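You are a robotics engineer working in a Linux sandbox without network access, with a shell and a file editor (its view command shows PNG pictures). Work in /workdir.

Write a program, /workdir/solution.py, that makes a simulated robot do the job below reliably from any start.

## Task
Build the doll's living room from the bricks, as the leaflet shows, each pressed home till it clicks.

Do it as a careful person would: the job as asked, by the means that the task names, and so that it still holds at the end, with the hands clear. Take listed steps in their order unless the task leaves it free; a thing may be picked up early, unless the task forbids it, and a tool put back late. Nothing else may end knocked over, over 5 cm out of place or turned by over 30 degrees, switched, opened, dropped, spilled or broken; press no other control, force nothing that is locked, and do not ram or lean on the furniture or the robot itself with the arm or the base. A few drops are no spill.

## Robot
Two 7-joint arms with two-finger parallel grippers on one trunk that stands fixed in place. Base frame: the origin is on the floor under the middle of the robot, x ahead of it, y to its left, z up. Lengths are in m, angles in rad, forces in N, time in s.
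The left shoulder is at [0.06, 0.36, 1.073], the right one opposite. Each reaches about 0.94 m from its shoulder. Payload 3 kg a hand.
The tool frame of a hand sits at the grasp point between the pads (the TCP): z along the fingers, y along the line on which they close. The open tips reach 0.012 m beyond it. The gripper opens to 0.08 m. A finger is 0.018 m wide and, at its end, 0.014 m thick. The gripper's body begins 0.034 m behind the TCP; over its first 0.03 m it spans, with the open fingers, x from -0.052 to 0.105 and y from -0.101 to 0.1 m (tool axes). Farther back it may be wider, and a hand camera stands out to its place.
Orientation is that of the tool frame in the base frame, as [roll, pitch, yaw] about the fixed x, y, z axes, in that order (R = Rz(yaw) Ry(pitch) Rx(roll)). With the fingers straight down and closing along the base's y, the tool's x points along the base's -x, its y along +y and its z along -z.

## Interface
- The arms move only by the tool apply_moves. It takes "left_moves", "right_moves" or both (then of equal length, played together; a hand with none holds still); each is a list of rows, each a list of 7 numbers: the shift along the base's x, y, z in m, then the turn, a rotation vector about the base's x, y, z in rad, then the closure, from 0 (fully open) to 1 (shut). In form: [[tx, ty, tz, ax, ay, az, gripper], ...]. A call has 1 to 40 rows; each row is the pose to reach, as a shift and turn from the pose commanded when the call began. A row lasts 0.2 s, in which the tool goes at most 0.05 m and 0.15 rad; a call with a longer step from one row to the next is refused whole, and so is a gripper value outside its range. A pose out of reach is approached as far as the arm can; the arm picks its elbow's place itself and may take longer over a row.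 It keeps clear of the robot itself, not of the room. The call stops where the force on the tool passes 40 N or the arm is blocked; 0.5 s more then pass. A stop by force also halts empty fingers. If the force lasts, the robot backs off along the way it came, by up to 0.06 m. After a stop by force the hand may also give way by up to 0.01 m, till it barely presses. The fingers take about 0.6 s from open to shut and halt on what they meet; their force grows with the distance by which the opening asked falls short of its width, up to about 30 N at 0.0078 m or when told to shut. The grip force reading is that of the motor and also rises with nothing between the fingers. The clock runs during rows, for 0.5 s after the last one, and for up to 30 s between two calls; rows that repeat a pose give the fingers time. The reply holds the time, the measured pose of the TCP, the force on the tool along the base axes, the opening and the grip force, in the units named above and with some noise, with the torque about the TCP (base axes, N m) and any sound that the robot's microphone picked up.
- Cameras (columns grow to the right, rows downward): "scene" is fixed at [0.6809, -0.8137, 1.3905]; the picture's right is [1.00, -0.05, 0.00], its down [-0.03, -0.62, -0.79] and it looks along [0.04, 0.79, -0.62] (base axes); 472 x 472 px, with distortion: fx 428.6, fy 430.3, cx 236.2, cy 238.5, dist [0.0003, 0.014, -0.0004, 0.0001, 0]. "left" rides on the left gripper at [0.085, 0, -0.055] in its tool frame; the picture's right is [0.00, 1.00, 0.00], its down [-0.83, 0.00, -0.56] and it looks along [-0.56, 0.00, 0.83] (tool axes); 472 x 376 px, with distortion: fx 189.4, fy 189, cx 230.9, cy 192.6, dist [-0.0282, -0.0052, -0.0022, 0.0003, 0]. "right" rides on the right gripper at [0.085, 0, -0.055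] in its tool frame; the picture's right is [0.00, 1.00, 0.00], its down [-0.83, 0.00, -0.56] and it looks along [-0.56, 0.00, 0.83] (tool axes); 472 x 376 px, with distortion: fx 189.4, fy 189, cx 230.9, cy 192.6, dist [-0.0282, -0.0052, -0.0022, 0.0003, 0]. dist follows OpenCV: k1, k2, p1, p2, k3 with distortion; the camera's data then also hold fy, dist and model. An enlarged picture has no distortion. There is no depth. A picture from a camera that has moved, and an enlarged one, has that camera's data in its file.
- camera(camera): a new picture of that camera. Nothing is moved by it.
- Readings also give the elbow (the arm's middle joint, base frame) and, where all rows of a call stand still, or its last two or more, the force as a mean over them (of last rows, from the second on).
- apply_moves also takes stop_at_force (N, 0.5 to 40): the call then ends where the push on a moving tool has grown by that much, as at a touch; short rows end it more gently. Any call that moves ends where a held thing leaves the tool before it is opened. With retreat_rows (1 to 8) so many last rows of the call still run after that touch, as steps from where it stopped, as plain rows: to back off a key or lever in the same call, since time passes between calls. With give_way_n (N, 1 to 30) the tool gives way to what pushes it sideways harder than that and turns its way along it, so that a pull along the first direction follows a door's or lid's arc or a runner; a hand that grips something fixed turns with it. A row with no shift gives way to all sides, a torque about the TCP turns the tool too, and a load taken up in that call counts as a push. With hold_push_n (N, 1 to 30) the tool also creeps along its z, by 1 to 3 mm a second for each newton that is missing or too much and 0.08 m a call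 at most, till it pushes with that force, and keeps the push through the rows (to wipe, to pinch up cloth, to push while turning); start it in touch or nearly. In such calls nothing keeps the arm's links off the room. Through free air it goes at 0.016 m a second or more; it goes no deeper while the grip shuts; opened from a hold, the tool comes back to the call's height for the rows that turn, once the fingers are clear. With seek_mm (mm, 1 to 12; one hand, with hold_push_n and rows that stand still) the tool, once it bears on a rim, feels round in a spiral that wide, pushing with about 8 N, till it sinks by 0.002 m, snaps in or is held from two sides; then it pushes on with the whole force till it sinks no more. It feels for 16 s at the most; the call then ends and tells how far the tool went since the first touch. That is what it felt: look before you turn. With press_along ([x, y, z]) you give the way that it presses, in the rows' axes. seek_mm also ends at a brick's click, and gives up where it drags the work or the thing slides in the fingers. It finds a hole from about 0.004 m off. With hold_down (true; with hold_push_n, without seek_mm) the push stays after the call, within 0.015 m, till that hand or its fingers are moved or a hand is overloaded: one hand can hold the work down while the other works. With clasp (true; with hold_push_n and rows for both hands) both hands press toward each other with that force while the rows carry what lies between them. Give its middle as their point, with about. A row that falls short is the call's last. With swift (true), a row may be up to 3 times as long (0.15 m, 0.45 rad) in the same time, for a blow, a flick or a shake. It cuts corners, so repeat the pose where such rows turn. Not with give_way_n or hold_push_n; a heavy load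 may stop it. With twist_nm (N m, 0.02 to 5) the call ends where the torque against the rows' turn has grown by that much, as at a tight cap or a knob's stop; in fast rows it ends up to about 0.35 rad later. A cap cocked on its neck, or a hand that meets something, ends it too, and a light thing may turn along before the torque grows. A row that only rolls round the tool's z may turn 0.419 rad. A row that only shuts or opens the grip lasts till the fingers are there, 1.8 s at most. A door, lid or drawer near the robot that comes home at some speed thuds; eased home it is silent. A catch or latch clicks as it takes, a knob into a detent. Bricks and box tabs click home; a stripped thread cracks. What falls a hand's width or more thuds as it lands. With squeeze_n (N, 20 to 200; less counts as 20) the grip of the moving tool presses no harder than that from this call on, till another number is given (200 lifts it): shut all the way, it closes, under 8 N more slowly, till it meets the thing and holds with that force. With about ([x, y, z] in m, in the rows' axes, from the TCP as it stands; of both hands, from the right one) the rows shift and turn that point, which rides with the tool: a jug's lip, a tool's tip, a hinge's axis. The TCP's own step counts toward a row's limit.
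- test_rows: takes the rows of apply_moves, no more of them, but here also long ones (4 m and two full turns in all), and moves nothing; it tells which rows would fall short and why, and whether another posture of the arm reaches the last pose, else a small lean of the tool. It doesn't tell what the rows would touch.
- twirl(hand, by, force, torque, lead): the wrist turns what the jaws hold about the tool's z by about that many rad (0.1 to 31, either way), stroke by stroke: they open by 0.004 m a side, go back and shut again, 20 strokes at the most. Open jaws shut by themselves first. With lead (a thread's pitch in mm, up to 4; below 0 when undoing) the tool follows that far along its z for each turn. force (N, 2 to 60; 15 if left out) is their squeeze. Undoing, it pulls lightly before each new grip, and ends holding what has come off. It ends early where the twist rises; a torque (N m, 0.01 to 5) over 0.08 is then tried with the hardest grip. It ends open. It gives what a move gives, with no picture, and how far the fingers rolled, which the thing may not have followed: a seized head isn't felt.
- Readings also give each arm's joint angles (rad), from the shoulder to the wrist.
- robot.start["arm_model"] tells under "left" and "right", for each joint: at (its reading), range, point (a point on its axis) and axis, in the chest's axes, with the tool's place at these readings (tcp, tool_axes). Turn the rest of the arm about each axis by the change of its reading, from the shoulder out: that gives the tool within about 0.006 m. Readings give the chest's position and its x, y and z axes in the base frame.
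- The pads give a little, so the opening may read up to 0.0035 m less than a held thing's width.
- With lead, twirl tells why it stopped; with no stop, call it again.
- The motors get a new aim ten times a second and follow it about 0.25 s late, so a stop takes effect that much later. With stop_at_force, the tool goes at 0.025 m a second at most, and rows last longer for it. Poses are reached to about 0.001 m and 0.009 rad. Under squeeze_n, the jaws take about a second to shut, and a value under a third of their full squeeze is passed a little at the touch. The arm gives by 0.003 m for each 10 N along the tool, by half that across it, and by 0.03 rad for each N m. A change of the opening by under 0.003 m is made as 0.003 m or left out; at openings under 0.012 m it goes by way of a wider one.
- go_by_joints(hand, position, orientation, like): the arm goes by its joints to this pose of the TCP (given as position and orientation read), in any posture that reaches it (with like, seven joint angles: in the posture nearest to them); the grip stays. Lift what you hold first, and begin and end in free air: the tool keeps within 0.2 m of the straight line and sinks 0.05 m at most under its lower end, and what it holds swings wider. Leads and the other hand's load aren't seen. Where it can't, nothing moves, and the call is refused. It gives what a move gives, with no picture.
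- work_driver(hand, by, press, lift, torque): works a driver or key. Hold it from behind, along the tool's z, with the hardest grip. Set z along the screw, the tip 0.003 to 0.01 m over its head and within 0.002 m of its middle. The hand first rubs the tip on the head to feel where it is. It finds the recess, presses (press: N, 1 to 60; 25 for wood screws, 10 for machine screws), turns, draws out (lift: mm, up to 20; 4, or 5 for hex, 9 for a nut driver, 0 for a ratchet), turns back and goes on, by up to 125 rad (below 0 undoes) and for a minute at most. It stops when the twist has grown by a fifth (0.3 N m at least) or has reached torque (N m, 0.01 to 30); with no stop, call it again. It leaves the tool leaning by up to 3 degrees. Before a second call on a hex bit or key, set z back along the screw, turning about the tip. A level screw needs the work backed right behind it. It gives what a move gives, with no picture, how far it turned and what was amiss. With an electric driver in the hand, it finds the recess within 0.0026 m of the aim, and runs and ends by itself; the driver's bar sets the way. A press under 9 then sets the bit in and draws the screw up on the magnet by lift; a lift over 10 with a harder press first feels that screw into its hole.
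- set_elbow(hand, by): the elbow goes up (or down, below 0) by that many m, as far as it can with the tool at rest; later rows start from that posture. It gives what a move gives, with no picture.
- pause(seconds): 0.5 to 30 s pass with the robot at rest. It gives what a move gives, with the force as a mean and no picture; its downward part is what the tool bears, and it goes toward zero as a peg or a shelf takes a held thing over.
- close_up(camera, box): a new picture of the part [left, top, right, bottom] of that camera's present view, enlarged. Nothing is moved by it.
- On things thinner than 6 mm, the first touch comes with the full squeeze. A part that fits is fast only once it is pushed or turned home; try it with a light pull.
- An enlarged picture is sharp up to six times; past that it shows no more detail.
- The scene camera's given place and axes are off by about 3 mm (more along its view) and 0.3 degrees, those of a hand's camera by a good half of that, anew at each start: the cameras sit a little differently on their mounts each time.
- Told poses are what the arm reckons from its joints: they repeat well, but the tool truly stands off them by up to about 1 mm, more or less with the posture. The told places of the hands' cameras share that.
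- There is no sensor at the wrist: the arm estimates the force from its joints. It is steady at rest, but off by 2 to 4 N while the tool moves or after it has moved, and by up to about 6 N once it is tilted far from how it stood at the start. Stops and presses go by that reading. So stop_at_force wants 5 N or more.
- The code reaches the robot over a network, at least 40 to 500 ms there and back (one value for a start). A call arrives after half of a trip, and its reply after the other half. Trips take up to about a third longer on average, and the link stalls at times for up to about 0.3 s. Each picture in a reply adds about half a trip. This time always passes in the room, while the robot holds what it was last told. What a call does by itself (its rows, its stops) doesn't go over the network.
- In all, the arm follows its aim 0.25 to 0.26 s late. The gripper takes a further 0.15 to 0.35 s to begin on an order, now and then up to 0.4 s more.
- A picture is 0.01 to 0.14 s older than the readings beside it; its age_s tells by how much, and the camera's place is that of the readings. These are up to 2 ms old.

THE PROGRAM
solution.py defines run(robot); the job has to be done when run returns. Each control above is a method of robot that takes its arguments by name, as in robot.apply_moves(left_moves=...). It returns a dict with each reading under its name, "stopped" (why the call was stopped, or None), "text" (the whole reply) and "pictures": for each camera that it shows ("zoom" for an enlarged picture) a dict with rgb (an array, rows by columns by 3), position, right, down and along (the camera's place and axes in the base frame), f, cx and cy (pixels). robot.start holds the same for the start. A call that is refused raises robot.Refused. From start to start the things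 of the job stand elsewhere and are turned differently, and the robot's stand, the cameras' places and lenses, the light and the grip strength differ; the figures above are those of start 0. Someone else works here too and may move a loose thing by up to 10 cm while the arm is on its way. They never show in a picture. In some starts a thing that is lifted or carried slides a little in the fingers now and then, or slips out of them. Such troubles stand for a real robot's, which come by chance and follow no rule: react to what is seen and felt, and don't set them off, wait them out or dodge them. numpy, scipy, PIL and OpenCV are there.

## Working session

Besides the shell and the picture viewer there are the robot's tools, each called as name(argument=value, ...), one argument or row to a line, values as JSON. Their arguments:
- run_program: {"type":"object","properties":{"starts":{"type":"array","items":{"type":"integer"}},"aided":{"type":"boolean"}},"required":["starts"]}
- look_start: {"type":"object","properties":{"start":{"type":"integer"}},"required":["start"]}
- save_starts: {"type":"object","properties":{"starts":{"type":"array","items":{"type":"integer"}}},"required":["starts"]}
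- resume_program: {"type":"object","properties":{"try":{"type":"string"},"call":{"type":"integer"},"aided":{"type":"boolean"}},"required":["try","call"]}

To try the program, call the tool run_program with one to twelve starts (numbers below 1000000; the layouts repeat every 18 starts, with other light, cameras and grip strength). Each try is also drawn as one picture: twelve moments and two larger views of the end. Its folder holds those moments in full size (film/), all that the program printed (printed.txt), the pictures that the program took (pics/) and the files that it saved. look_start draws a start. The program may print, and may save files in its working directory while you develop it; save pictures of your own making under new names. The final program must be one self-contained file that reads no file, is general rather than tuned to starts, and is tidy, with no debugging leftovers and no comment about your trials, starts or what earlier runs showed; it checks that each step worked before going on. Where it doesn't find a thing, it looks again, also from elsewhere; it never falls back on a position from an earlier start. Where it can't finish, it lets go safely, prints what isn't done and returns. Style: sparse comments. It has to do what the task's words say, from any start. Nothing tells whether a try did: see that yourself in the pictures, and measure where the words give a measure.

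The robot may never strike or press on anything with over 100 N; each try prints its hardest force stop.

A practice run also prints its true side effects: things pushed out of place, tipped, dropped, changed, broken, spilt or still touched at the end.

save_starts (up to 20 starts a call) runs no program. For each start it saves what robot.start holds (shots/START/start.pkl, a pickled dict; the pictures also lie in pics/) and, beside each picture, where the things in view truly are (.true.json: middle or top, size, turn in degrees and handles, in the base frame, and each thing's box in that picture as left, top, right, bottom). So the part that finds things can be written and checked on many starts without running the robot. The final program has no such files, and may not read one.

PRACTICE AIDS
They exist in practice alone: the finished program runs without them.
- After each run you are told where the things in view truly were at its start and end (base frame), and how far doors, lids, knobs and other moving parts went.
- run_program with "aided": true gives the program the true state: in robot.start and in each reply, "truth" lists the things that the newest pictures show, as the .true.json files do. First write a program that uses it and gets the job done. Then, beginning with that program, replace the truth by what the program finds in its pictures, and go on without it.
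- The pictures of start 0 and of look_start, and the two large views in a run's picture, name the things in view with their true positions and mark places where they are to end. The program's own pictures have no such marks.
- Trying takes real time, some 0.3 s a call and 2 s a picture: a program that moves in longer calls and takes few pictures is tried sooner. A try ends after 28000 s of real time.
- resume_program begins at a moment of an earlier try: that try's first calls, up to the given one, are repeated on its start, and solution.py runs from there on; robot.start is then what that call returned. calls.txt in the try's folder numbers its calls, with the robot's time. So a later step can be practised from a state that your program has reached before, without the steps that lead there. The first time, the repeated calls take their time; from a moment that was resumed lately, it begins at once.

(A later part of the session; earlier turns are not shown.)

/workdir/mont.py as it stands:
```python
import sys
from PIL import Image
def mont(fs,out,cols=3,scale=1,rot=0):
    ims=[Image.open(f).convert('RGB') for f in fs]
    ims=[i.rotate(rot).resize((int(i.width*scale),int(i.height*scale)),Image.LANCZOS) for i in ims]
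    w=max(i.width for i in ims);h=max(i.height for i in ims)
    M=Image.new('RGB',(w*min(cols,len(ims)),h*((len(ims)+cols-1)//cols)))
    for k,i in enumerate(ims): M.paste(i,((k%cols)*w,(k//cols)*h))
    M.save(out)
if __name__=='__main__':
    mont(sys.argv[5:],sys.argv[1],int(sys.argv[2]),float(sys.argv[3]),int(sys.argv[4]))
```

View /workdir/v/a.png

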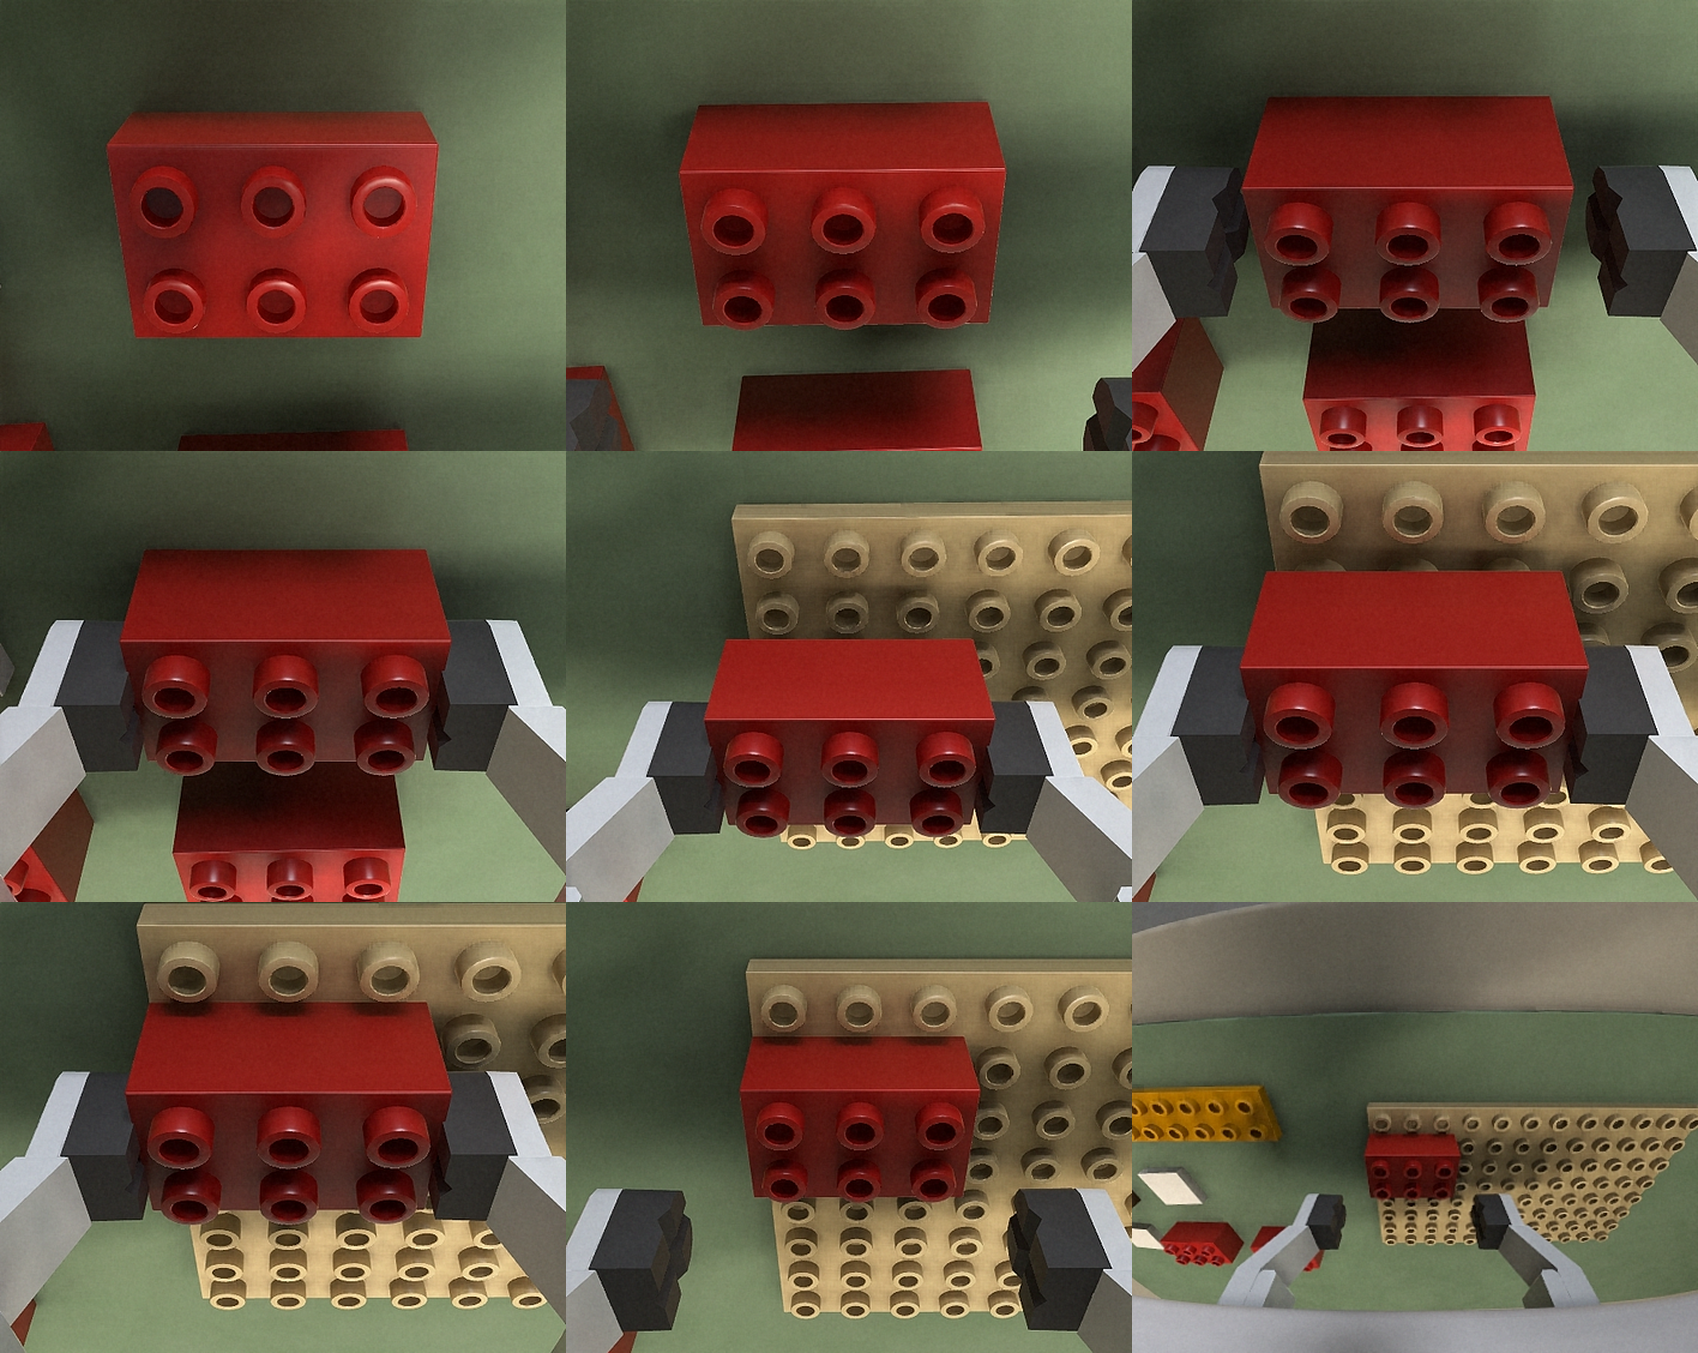

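```bash
cd /workdir; cat > exp_base.py <<'E'
import numpy as np, pickle, time
from scipy.spatial.transform import Rotation as Rot
DOWN=Rot.from_euler('xyz',[np.pi,0,np.pi])
def rz(a): return Rot.from_rotvec([0,0,np.radians(a)])
def ry(a): return Rot.from_rotvec([0,np.radians(a),0])
def rx(a): return Rot.from_rotvec([np.radians(a),0,0])
class X:
    def __init__(self,robot):
        self.r=robot; self.s=robot.start; self.g={'left':0,'right':0}; self.log=[]; self.quiet=False
        self.cmd={h:(self.pos(h),self.rot(h)) for h in self.g}
    def pos(self,h): return np.array(self.s[h+'_position'])
    def rot(self,h): return Rot.from_euler('xyz',self.s[h+'_orientation'])
    def sync(self,h): self.cmd[h]=(self.pos(h),self.rot(h))
    def go(self,h,pos=None,R=None,g=None,step=0.04,hold=0,**kw):
        if g is not None: self.g[h]=g
        p0,R0=self.cmd[h]; pos=p0 if pos is None else np.array(pos,float); R=R0 if R is None else R
        d=pos-p0; w=(R*R0.inv()).as_rotvec()
        n=int(max(np.linalg.norm(d)/step,np.linalg.norm(w)/0.12))+1
        rows=[[float(v) for v in list(d*k/n)+list(w*k/n)+[self.g[h]]] for k in range(1,n+1)]
        self.s=self.r.apply_moves(**{h+'_moves':rows+rows[-1:]*hold},**kw)
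        self.cmd[h]=(pos,R)
        self.show(h)
        if self.s['stopped']: self.sync(h)
        return self.s
    def show(self,h):
        s=self.s
        known=('time_s','left_','right_','chest','left joints','right joints')
        extra=[l for l in s['text'].split('\n') if not l.startswith(known)]
        print(s['time_s'],h,s[h+'_position'],'e',np.round((self.pos(h)-self.cmd[h][0])*1000,1),np.round((self.rot(h)*self.cmd[h][1].inv()).as_rotvec()*1000),'F',s[h+'_contact_force'],'o',s[h+'_opening'],s[h+'_grasp_force'],extra)
    def keep(self,tag,h,r,**kw):
        p=list(r['pictures'].values())[0]
        self.log.append(dict(tag=tag,hand=h,pic=p,pos=self.pos(h),R=self.rot(h).as_matrix(),opening=self.s[h+'_opening'],keys=[k for k in r],**kw))
    def cam(self,tag,h,**kw): self.keep(tag,h,self.r.camera(camera=h),**kw)
    def zoom(self,tag,h,P,half,**kw):
        R=self.rot(h).as_matrix(); c=self.pos(h)+R@[0.085,0,-0.055]
        A=np.array([[0,1,0],[-0.829,0,-0.559],[-0.559,0,0.829]])@R.T
        q=A@(np.array(P)-c); u,v=189.4*q[0]/q[2]+231,189*q[1]/q[2]+192.6
        w=189.4*half/q[2]; hh=w*376/472
        self.keep(tag,h,self.r.close_up(camera=h,box=[int(max(u-w,0)),int(max(v-hh,0)),int(min(u+w,472)),int(min(v+hh,376))]),**kw)
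    def save(self): pickle.dump(self.log,open('log.pkl','wb'))
E
cat exp_base.py > solution.py; cat >> solution.py <<'E'
def run(robot):
    x=X(robot); t0=time.time()
    b=[t for t in robot.start['truth'] if 'base' in t['name']][0]
    c=np.array(b['centre'][:2]+[0.746]); a=b['yaw']+90
    W=lambda u,v,z=0: c+rz(a).apply([u,v,z])
    for h,sg in (('left',1),('right',-1)):
        x.go(h,[0.72,sg*0.26,0.97],DOWN); x.cam('survey',h,plate=(c,a))
    x.go('right',[0.55,-0.42,1.0],DOWN)
    P={'left':[('red6',-0.005,0.287,0,0.048,0.007),('blue',-0.066,0.186,0,0.032,0.002),('red4',-0.075,0.264,-90,0.016,0.008),('green',0.0,0.213,0,0.032,0.007),('pink',0.06,0.228,0,0.032,0.002)],
       'right':[('tile',0.002,-0.24,0,0.032,0.002),('orange',-0.058,-0.196,90,0.032,0.002),('white',-0.057,-0.292,90,0.032,0.007),('brown',0.004,-0.305,90,0.032,0.007)]}
    for h,sg in (('left',1),('right',-1)):
        for psi,du in ((0,-0.02),(-90*sg,-0.02),(-180*sg,-0.04),(-90*sg,-0.06)):
            x.go(h,W(du,sg*0.02,0.12),rz(psi+0.01*sg)*DOWN); x.zoom('plate',h,W(0,0,0.01),0.13,plate=(c,a))
        for name,u,v,psi,w,dz in P[h]:
            R=rz(psi+a)*DOWN
            x.go(h,W(u,v,0.07),R,g=1-(w+0.016)/0.08); x.zoom('pre',h,W(u,v,0.01),0.06,name=name,at=W(u,v),yaw=a+90)
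            x.go(h,W(u,v,0.012+dz),R,hold=1,step=0.02)
            x.go(h,g=1,hold=4); z=x.pos(h)
            x.go(h,W(u,v,0.012+dz+0.035),R); x.zoom('held',h,x.pos(h)-[0,0,0.008],0.055,name=name,at=W(u,v),yaw=a+90,gripped=z)
            x.go(h,W(u,v,0.012+dz+0.0005),R,step=0.02); x.go(h,g=1-(w+0.016)/0.08,hold=2)
            x.go(h,W(u,v,0.07),R)
        x.go(h,[0.55,sg*0.42,1.0],DOWN)
    x.save(); print(time.time()-t0)
E
```

```text
(no output)
```

run_program(
  starts=[0],
  aided=true,
)

```text
start 0: the program ran to its end; ended at 176 s after 104 calls; force stops 1, the hardest at 40 N; side effects: none; picture: runs/007_start0/film.png
truly, at the start (base frame, m): beige base plate middle [0.751, -0.018, 0.751], turned -88.0 degrees; red two-by-three brick middle [0.859, 0.352, 0.758], turned -88.0 degrees; red two-by-three brick middle [0.738, 0.344, 0.758], turned 94.0 degrees; red two-by-three brick middle [0.759, -0.189, 0.758], turned 90.0 degrees; red two-by-three brick middle [0.707, -0.38, 0.758], turned 91.0 degrees; red two-by-three brick middle [0.824, -0.187, 0.758], turned -88.0 degrees; red two-by-three brick middle [0.737, 0.268, 0.758], turned -87.0 degrees; blue two-by-two building tile middle [0.802, 0.281, 0.749], turned 90.0 degrees; white two-by-two building tile middle [0.76, -0.258, 0.749], turned -84.0 degrees; white two-by-two building tile middle [0.831, -0.331, 0.749], turned -92.0 degrees; blue two-by-two building tile middle [0.679, 0.165, 0.749], turned 92.0 degrees; red one-by-four brick middle [0.667, 0.243, 0.758], turned 92.0 degrees; red one-by-four brick middle [0.663, 0.337, 0.758], turned 93.0 degrees; red two-by-three brick middle [0.795, 0.349, 0.758], turned 96.0 degrees; red two-by-three brick middle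 [0.823, -0.262, 0.758], turned -86.0 degrees; white two-by-two brick middle [0.865, 0.283, 0.758], turned 93.0 degrees
truly, at the end (base frame, m): beige base plate middle [0.751, -0.018, 0.751], turned -88.0 degrees; red two-by-three brick middle [0.859, 0.352, 0.758], turned -88.0 degrees; red two-by-three brick middle [0.738, 0.344, 0.758], turned 94.0 degrees; red two-by-three brick middle [0.759, -0.189, 0.758], turned 90.0 degrees; red two-by-three brick middle [0.707, -0.38, 0.758], turned 91.0 degrees; red two-by-three brick middle [0.824, -0.187, 0.758], turned -88.0 degrees; red two-by-three brick middle [0.737, 0.269, 0.758], turned -87.0 degrees; blue two-by-two building tile middle [0.802, 0.281, 0.749], turned 90.0 degrees; white two-by-two building tile middle [0.759, -0.257, 0.749], turned -89.0 degrees; white two-by-two building tile middle [0.831, -0.331, 0.749], turned -92.0 degrees; blue two-by-two building tile middle [0.679, 0.166, 0.749], turned 92.0 degrees; red one-by-four brick middle [0.667, 0.243, 0.758], turned 92.0 degrees; red one-by-four brick middle [0.663, 0.337, 0.758], turned 93.0 degrees; red two-by-three brick middle [0.795, 0.349, 0.758], turned 96.0 degrees; red two-by-three brick middle [0.823, -0.262, 0.758], turned -86.0 degrees; white two-by-two brick middle [0.865, 0.283, 0.758], turned 93.0 degrees
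 -0.3] o 0.0478 0.1 []
139.6 right [0.7001, -0.2152, 0.76] e [0.2 0.7 0. ] [-2.  4.  3.] F [-0.8, -1.8, 0.5] o 0.0308 30.2 []
140.8 right [0.6993, -0.2157, 0.7951] e [-0.6  0.2  0.1] [-2.  6.  5.] F [-1.1, -0.2, -1.0] o 0.0308 29.7 []
142.9 right [0.7002, -0.2156, 0.761] e [0.3 0.3 0.5] [-2.  4.  3.] F [-2.5, -0.6, 0.0] o 0.0308 29.9 []
144.8 right [0.7, -0.2158, 0.7607] e [0.1 0.1 0.2] [-2.  4.  3.] F [-2.0, -0.4, -0.3] o 0.0478 0.1 []
146.1 right [0.6995, -0.216, 0.815] e [-0.4 -0.1 -1. ] [-2.  2. -4.] F [-1.4, -0.1, -1.2] o 0.0478 0.0 []
147.7 right [0.7044, -0.3112, 0.8162] e [0.2 0.6 0.2] [ 0. -0. -2.] F [-1.0, -0.1, -0.2] o 0.0478 0.0 []
150.2 right [0.7042, -0.3118, 0.7653] e [-0.   0.   0.3] [ 2. -0. -2.] F [-1.7, -0.7, -0.6] o 0.0478 0.0 []
152.6 right [0.7042, -0.3119, 0.7654] e [-0.  -0.1  0.4] [ 2. -0. -2.] F [-1.7, -0.7, -0.7] o 0.0311 29.7 []
153.7 right [0.7043, -0.3116, 0.7993] e [ 0.1  0.2 -0.7] [ 2.  2. -2.] F [-1.4, -1.4, -1.3] o 0.0311 30.0 []
155.8 right [0.7042, -0.3112, 0.7651] e [-0.   0.6 -0.4] [ 0. -0. -2.] F [-0.9, -0.2, -0.2] o 0.0308 29.2 []
157.7 right [0.7043, -0.3112, 0.7649] e [ 0.1  0.6 -0.6] [ 2. -0. -2.] F [-0.3, -1.2, -1.0] o 0.0478 0.1 []
159.0 right [0.7037, -0.3108, 0.8166] e [-0.5  1.   0.6] [ 2. -0. -2.] F [-1.9, -0.5, -1.1] o 0.0478 0.1 []
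160.4 right [0.7656, -0.3225, 0.8162] e [-0.   0.2  0.2] [ 2.  4. -2.] F [-2.0, 0.2, -1.0] o 0.0478 0.0 []
162.7 right [0.7656, -0.322, 0.7653] e [-0.   0.7  0.3] [ 0. -1. -1.] F [-1.3, -0.9, -0.5] o 0.0478 0.0 []
165.1 right [0.7656, -0.3221, 0.7655] e [-0.   0.6  0.5] [ 2. -1. -1.] F [-1.3, -0.9, -0.5] o 0.0308 30.3 []
166.2 right [0.7651, -0.3224, 0.7995] e [-0.5  0.3 -0.5] [ 2.  2. -1.] F [-1.5, 0.0, -0.8] o 0.0308 30.2 []
168.6 right [0.7649, -0.3217, 0.7652] e [-0.7  1.  -0.3] [ 2. -1. -1.] F [-1.5, -0.3, 0.4] o 0.0308 29.8 ['stops so far: 1, the hardest at 40 N', 'stopped in row 2 (right hand): the force on the tool passed its limit at 40 N (the readings are from after the stop); the commanded pose is now the measured one']
170.5 right [0.7649, -0.3218, 0.7652] e [ 0.  -0.1  0. ] [-2. -0. -0.] F [-1.4, -0.5, -0.5] o 0.0478 0.0 ['stops so far: 1, the hardest at 40 N']
171.8 right [0.7658, -0.3237, 0.8157] e [ 0.2 -1.  -0.3] [ 2.  2. -1.] F [-0.9, 0.1, -1.2] o 0.0478 0.0 ['stops so far: 1, the hardest at 40 N']
175.5 right [0.5499, -0.4207, 0.9999] e [-0.1 -0.7 -0.1] [ 6. -4. -2.] F [-1.3, -1.1, -0.9] o 0.0478 0.0 ['stops so far: 1, the hardest at 40 N']
284.94198632240295
```

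```bash
cd /workdir; ls runs/007*; cut -c1-150 runs/007*/printed.txt | head -42;  python3 mont.py v/a.png 5 0.8 0 $(ls runs/007*/pics/*.png | tail -n +4)
```

```text
calls.txt
film
film.png
log.pkl
pics
printed.txt
solution.py
1.3 left [0.72, 0.26, 0.9703] e [0.  0.  0.3] [-2.  4. -1.] F [0.2, -1.2, -0.2] o 0.0799 0.1 []
4.3 right [0.7196, -0.2602, 0.9697] e [-0.4 -0.2 -0.3] [-1.  4. -0.] F [-3.0, 1.5, -0.1] o 0.0799 0.0 []
7.9 right [0.5509, -0.4193, 1.0003] e [0.9 0.7 0.3] [ 0. -0. -0.] F [-0.2, -0.3, -0.6] o 0.0799 0.1 []
10.2 left [0.7307, 0.0017, 0.8662] e [0.4 0.4 0.2] [4. 3. 1.] F [-0.6, 1.1, -0.4] o 0.0799 0.0 []
14.6 left [0.7299, 0.0013, 0.8665] e [-0.4  0.   0.5] [ 3. -2.  2.] F [0.7, 0.2, -0.5] o 0.0799 0.0 []
19.0 left [0.71, 0.0003, 0.8663] e [-0.3 -0.3  0.3] [ 0. -3. -0.] F [1.1, 0.1, -0.2] o 0.0799 0.2 []
23.5 left [0.6901, -0.0004, 0.8659] e [-0.2 -0.3 -0.1] [ 0. -0.  3.] F [0.9, 0.5, -0.6] o 0.0799 0.2 []
27.8 left [0.7353, 0.2684, 0.8163] e [-0.7 -0.3  0.3] [-2. -0.  4.] F [0.4, -0.2, -0.5] o 0.064 0.0 []
30.2 left [0.7353, 0.2691, 0.7654] e [-0.7  0.4  0.4] [2. 0. 2.] F [0.4, -0.9, -0.8] o 0.064 0.1 []
32.8 left [0.7359, 0.2691, 0.7654] e [-0.1  0.4  0.4] [ 2. -2.  2.] F [0.8, -0.9, -0.4] o 0.0467 30.2 []
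34.0 left [0.7356, 0.2686, 0.7993] e [-0.4 -0.1 -0.7] [4. 0. 2.] F [1.0, 0.4, -2.1] o 0.0467 30.4 []
35.9 left [0.7357, 0.2686, 0.7655] e [-0.3 -0.1  0. ] [ 2. -2.  2.] F [0.4, 0.6, -0.6] o 0.0467 30.2 []
37.9 left [0.7356, 0.269, 0.7653] e [-0.4  0.3 -0.2] [2. 0. 2.] F [0.7, 0.8, -0.7] o 0.0637 0.2 []
39.2 left [0.7348, 0.2688, 0.8152] e [-1.2  0.1 -0.8] [2. 0. 2.] F [0.5, 0.4, -0.6] o 0.0637 0.1 []
40.7 left [0.6787, 0.1664, 0.816] e [ 0.2  0.8 -0. ] [ 2. -2.  4.] F [0.8, 0.5, -1.0] o 0.0478 0.1 []
43.0 left [0.6784, 0.1659, 0.7602] e [-0.1  0.3  0.2] [1. 0. 2.] F [1.1, -0.1, -0.6] o 0.0478 0.0 []
45.4 left [0.6784, 0.1659, 0.7603] e [-0.1  0.3  0.3] [1. 0. 2.] F [1.0, -0.2, -0.6] o 0.0308 30.2 []
46.5 left [0.6777, 0.1662, 0.7944] e [-0.8  0.6 -0.6] [1. 2. 2.] F [0.8, 0.5, -1.2] o 0.0308 29.9 []
48.4 left [0.6783, 0.1656, 0.761] e [-0.2  0.   0.5] [1. 0. 2.] F [0.5, -0.7, -0.5] o 0.0308 29.5 []
50.3 left [0.6783, 0.166, 0.7602] e [-0.2  0.4 -0.3] [1. 0. 2.] F [0.9, -0.5, -0.7] o 0.0478 0.1 []
51.7 left [0.6785, 0.1661, 0.8158] e [-0.   0.5 -0.2] [1. 0. 2.] F [0.0, 1.0, -0.5] o 0.0478 0.0 []
55.4 left [0.667, 0.2431, 0.8165] e [ 0.2 -0.1  0.5] [-4.  1.  1.] F [0.7, -1.3, 0.5] o 0.0319 0.0 []
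57.8 left [0.6667, 0.2433, 0.7659] e [-0.1  0.1 -0.1] [-4.  1.  5.] F [0.0, 0.6, -0.5] o 0.0319 0.1 []
60.1 left [0.6668, 0.2434, 0.7662] e [-0.   0.2  0.2] [-4.  1.  5.] F [0.1, 0.5, -0.2] o 0.0149 29.5 []
61.2 left [0.6667, 0.2436, 0.8] e [-0.1  0.4 -1. ] [-4.  3.  5.] F [0.1, -0.5, -0.5] o 0.0149 30.1 []
63.2 left [0.6669, 0.243, 0.7659] e [ 0.1 -0.2 -0.6] [-4.  1.  5.] F [-0.3, 1.5, -0.2] o 0.0149 30.2 []
65.1 left [0.6669, 0.2431, 0.7662] e [ 0.1 -0.1 -0.3] [-4.  1.  5.] F [-0.3, 1.5, -0.2] o 0.0319 0.0 []
66.6 left [0.6667, 0.2437, 0.816] e [-0.1  0.5 -0. ] [-4.  1.  5.] F [0.5, 0.5, 0.3] o 0.0319 0.0 []
70.4 left [0.7443, 0.1949, 0.8161] e [0.7 0.  0.1] [0. 2. 7.] F [0.3, 0.5, 0.5] o 0.0478 0.2 []
72.7 left [0.7437, 0.1948, 0.7646] e [ 0.1 -0.1 -0.4] [1. 0. 4.] F [0.0, 0.6, 0.0] o 0.0478 0.0 []
75.1 left [0.7437, 0.1949, 0.7647] e [ 0.1  0.  -0.3] [1. 0. 4.] F [0.0, 0.6, -0.1] o 0.0308 29.8 []
76.3 left [0.7434, 0.1951, 0.8005] e [-0.2  0.2  0.5] [1. 0. 4.] F [-0.5, 0.0, -0.5] o 0.0308 29.5 []
78.3 left [0.7439, 0.1953, 0.7663] e [0.3 0.4 0.8] [1. 0. 4.] F [0.0, 0.9, -0.7] o 0.0308 29.8 []
80.2 left [0.7436, 0.1954, 0.766] e [0.  0.5 0.5] [1. 0. 4.] F [0.0, 0.9, -1.0] o 0.0478 0.0 []
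81.6 left [0.7432, 0.1948, 0.8153] e [-0.4 -0.1 -0.7] [1. 0. 4.] F [0.8, 1.3, -0.9] o 0.0478 0.1 []
82.9 left [0.8027, 0.2126, 0.8167] e [-0.3  0.6  0.7] [0. 4. 4.] F [-0.6, 0.6, -0.6] o 0.0478 0.0 []
85.3 left [0.8023, 0.2125, 0.7597] e [-0.7  0.5 -0.3] [1. 0. 4.] F [-1.1, 0.1, -0.6] o 0.0478 0.1 []
87.6 left [0.8024, 0.2125, 0.76] e [-0.6  0.5  0. ] [1. 0. 4.] F [-1.2, 0.0, -0.2] o 0.0308 30.1 []
88.7 left [0.8021, 0.2122, 0.795] e [-0.9  0.2  0. ] [0. 2. 2.] F [0.5, 0.1, -0.5] o 0.0308 30.1 []
90.8 left [0.8023, 0.2125, 0.7603] e [-0.7  0.5 -0.2] [1. 0. 4.] F [-0.4, -1.2, -0.2] o 0.0308 30.1 []
93.0 left [0.8024, 0.2123, 0.7602] e [-0.6  0.3 -0.3] [1. 0. 4.] F [-0.2, -1.5, -0.1] o 0.0478 0.0 []
94.6 left [0.8029, 0.212, 0.8164] e [-0.1  0.   0.4] [1. 0. 4.] F [-0.2, 0.7, -0.9] o 0.0478 0.0 []
```

View /workdir/v/a.png

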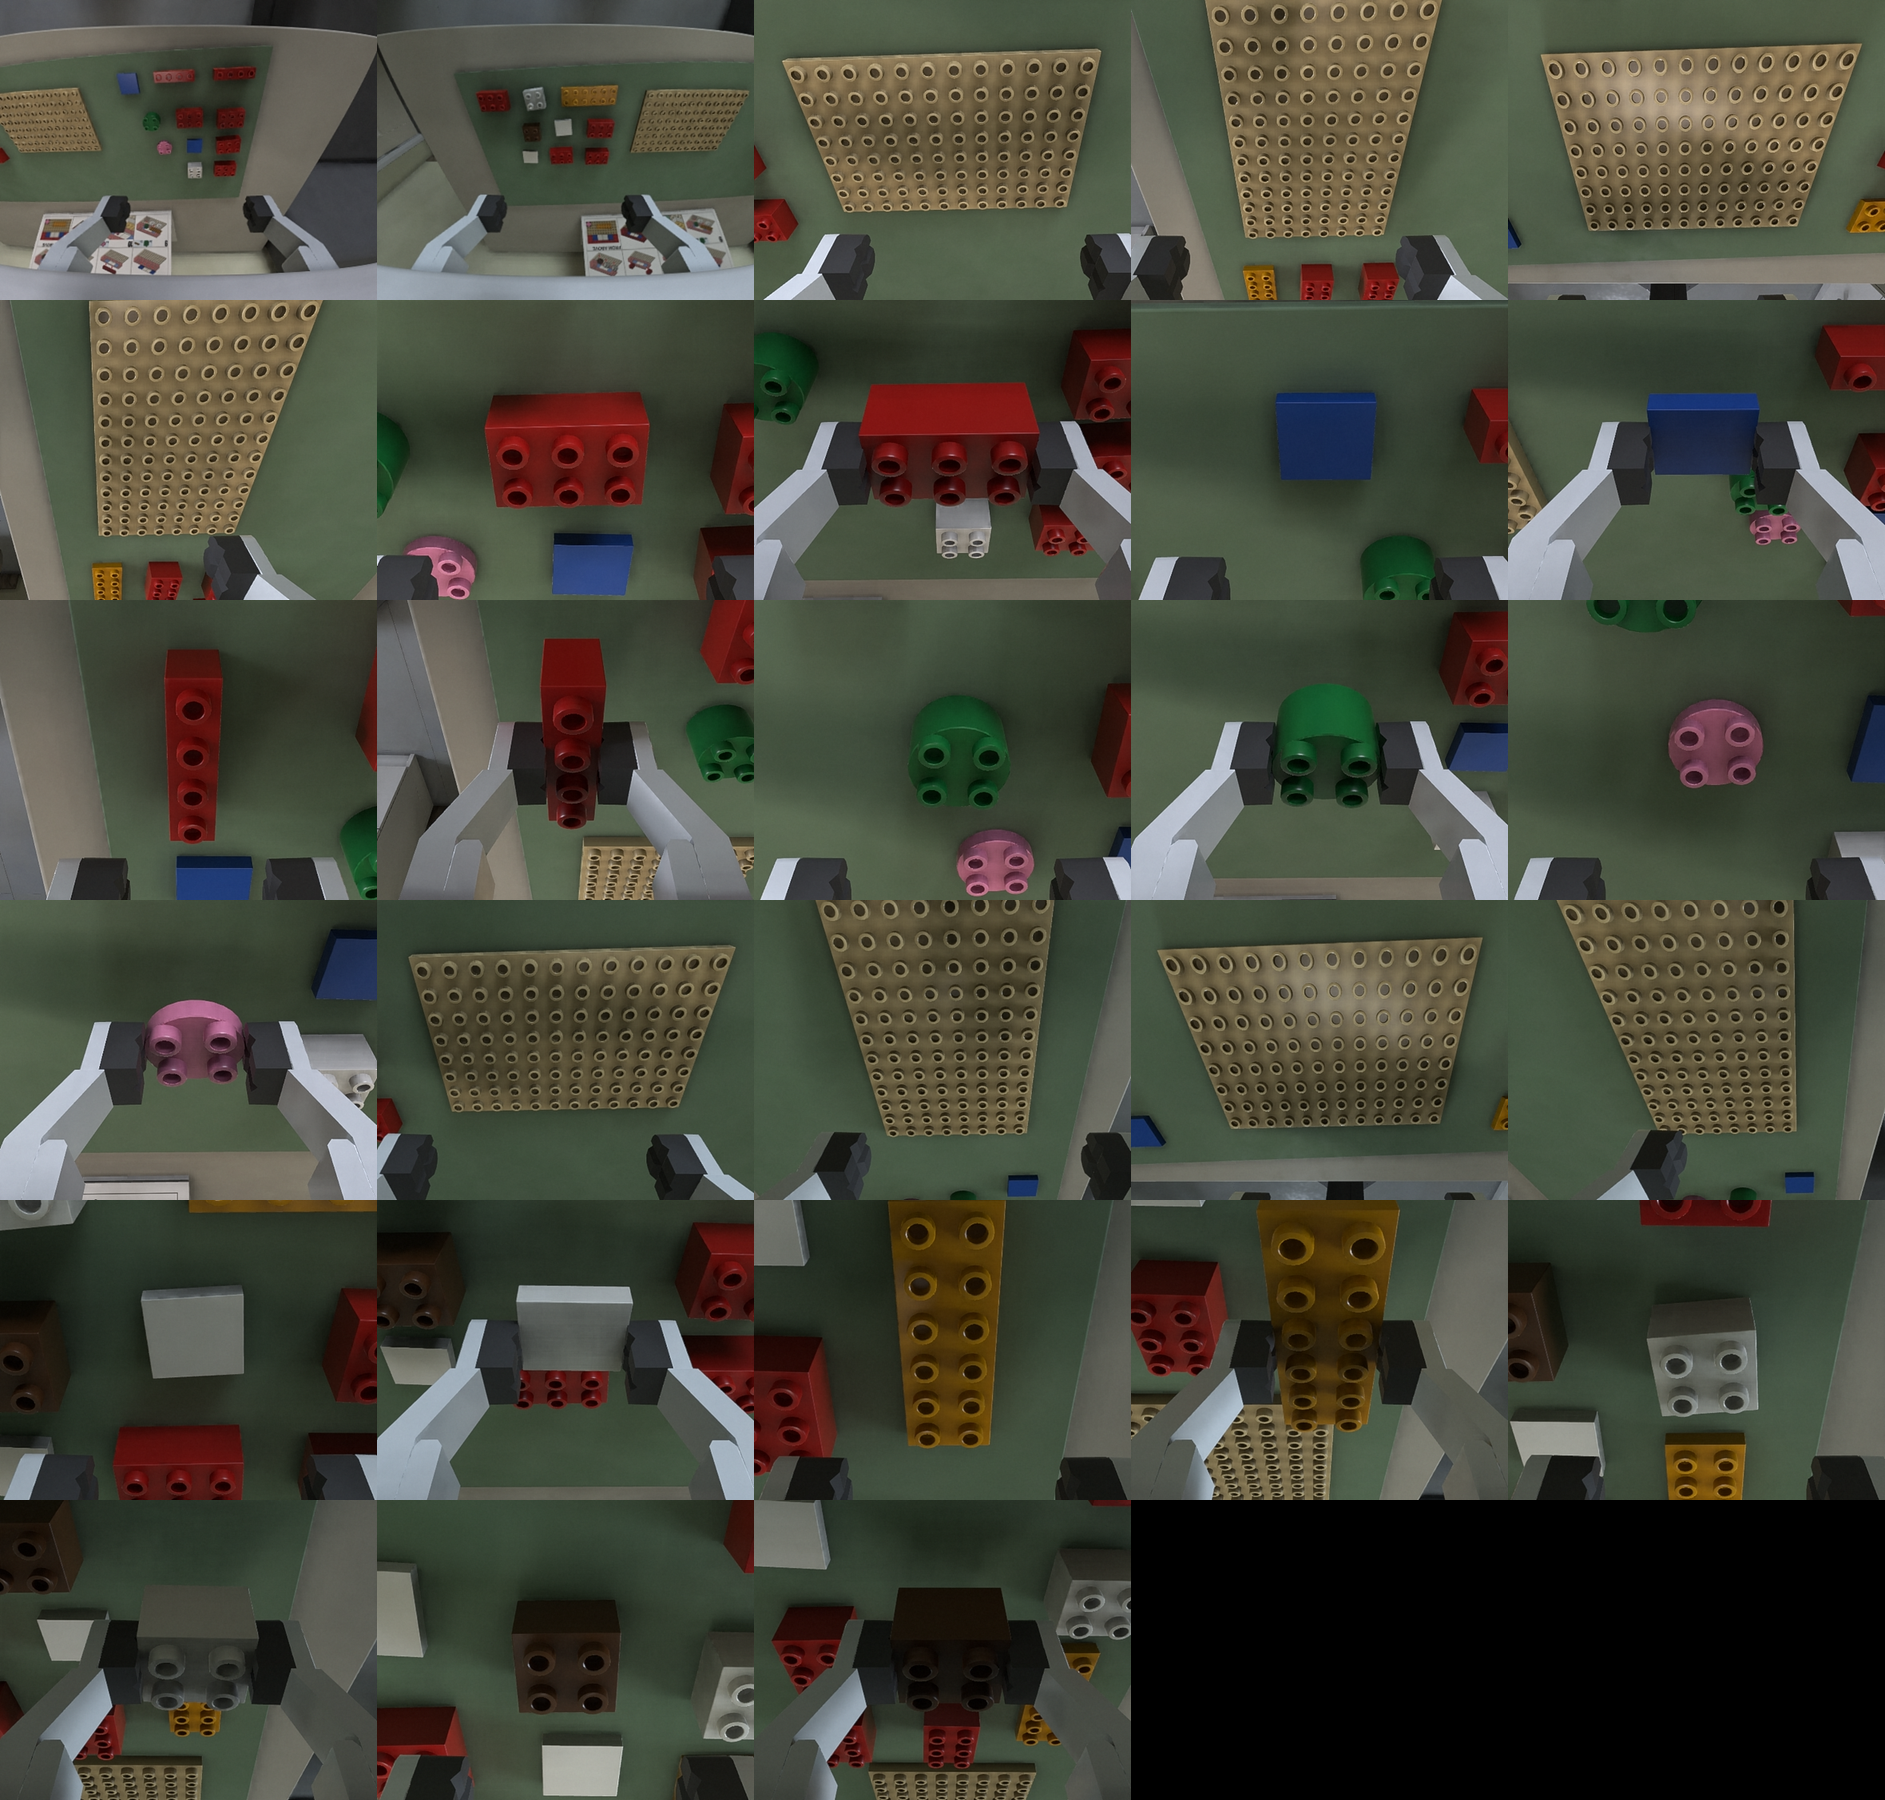

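```bash
cd /workdir; sed -i 's/x.go(h,W(u,v,0.012+dz+0.0005),R,step=0.02);/x.go(h,W(u,v,0.012+dz+0.005),R,step=0.02); x.go(h,W(u,v,0.012+dz+0.0008),R,step=0.002);/; s/x.save(); print(time.time()-t0)/x.save(); print("\\n"*40,time.time()-t0)/' solution.py
```

```text
(no output)
```

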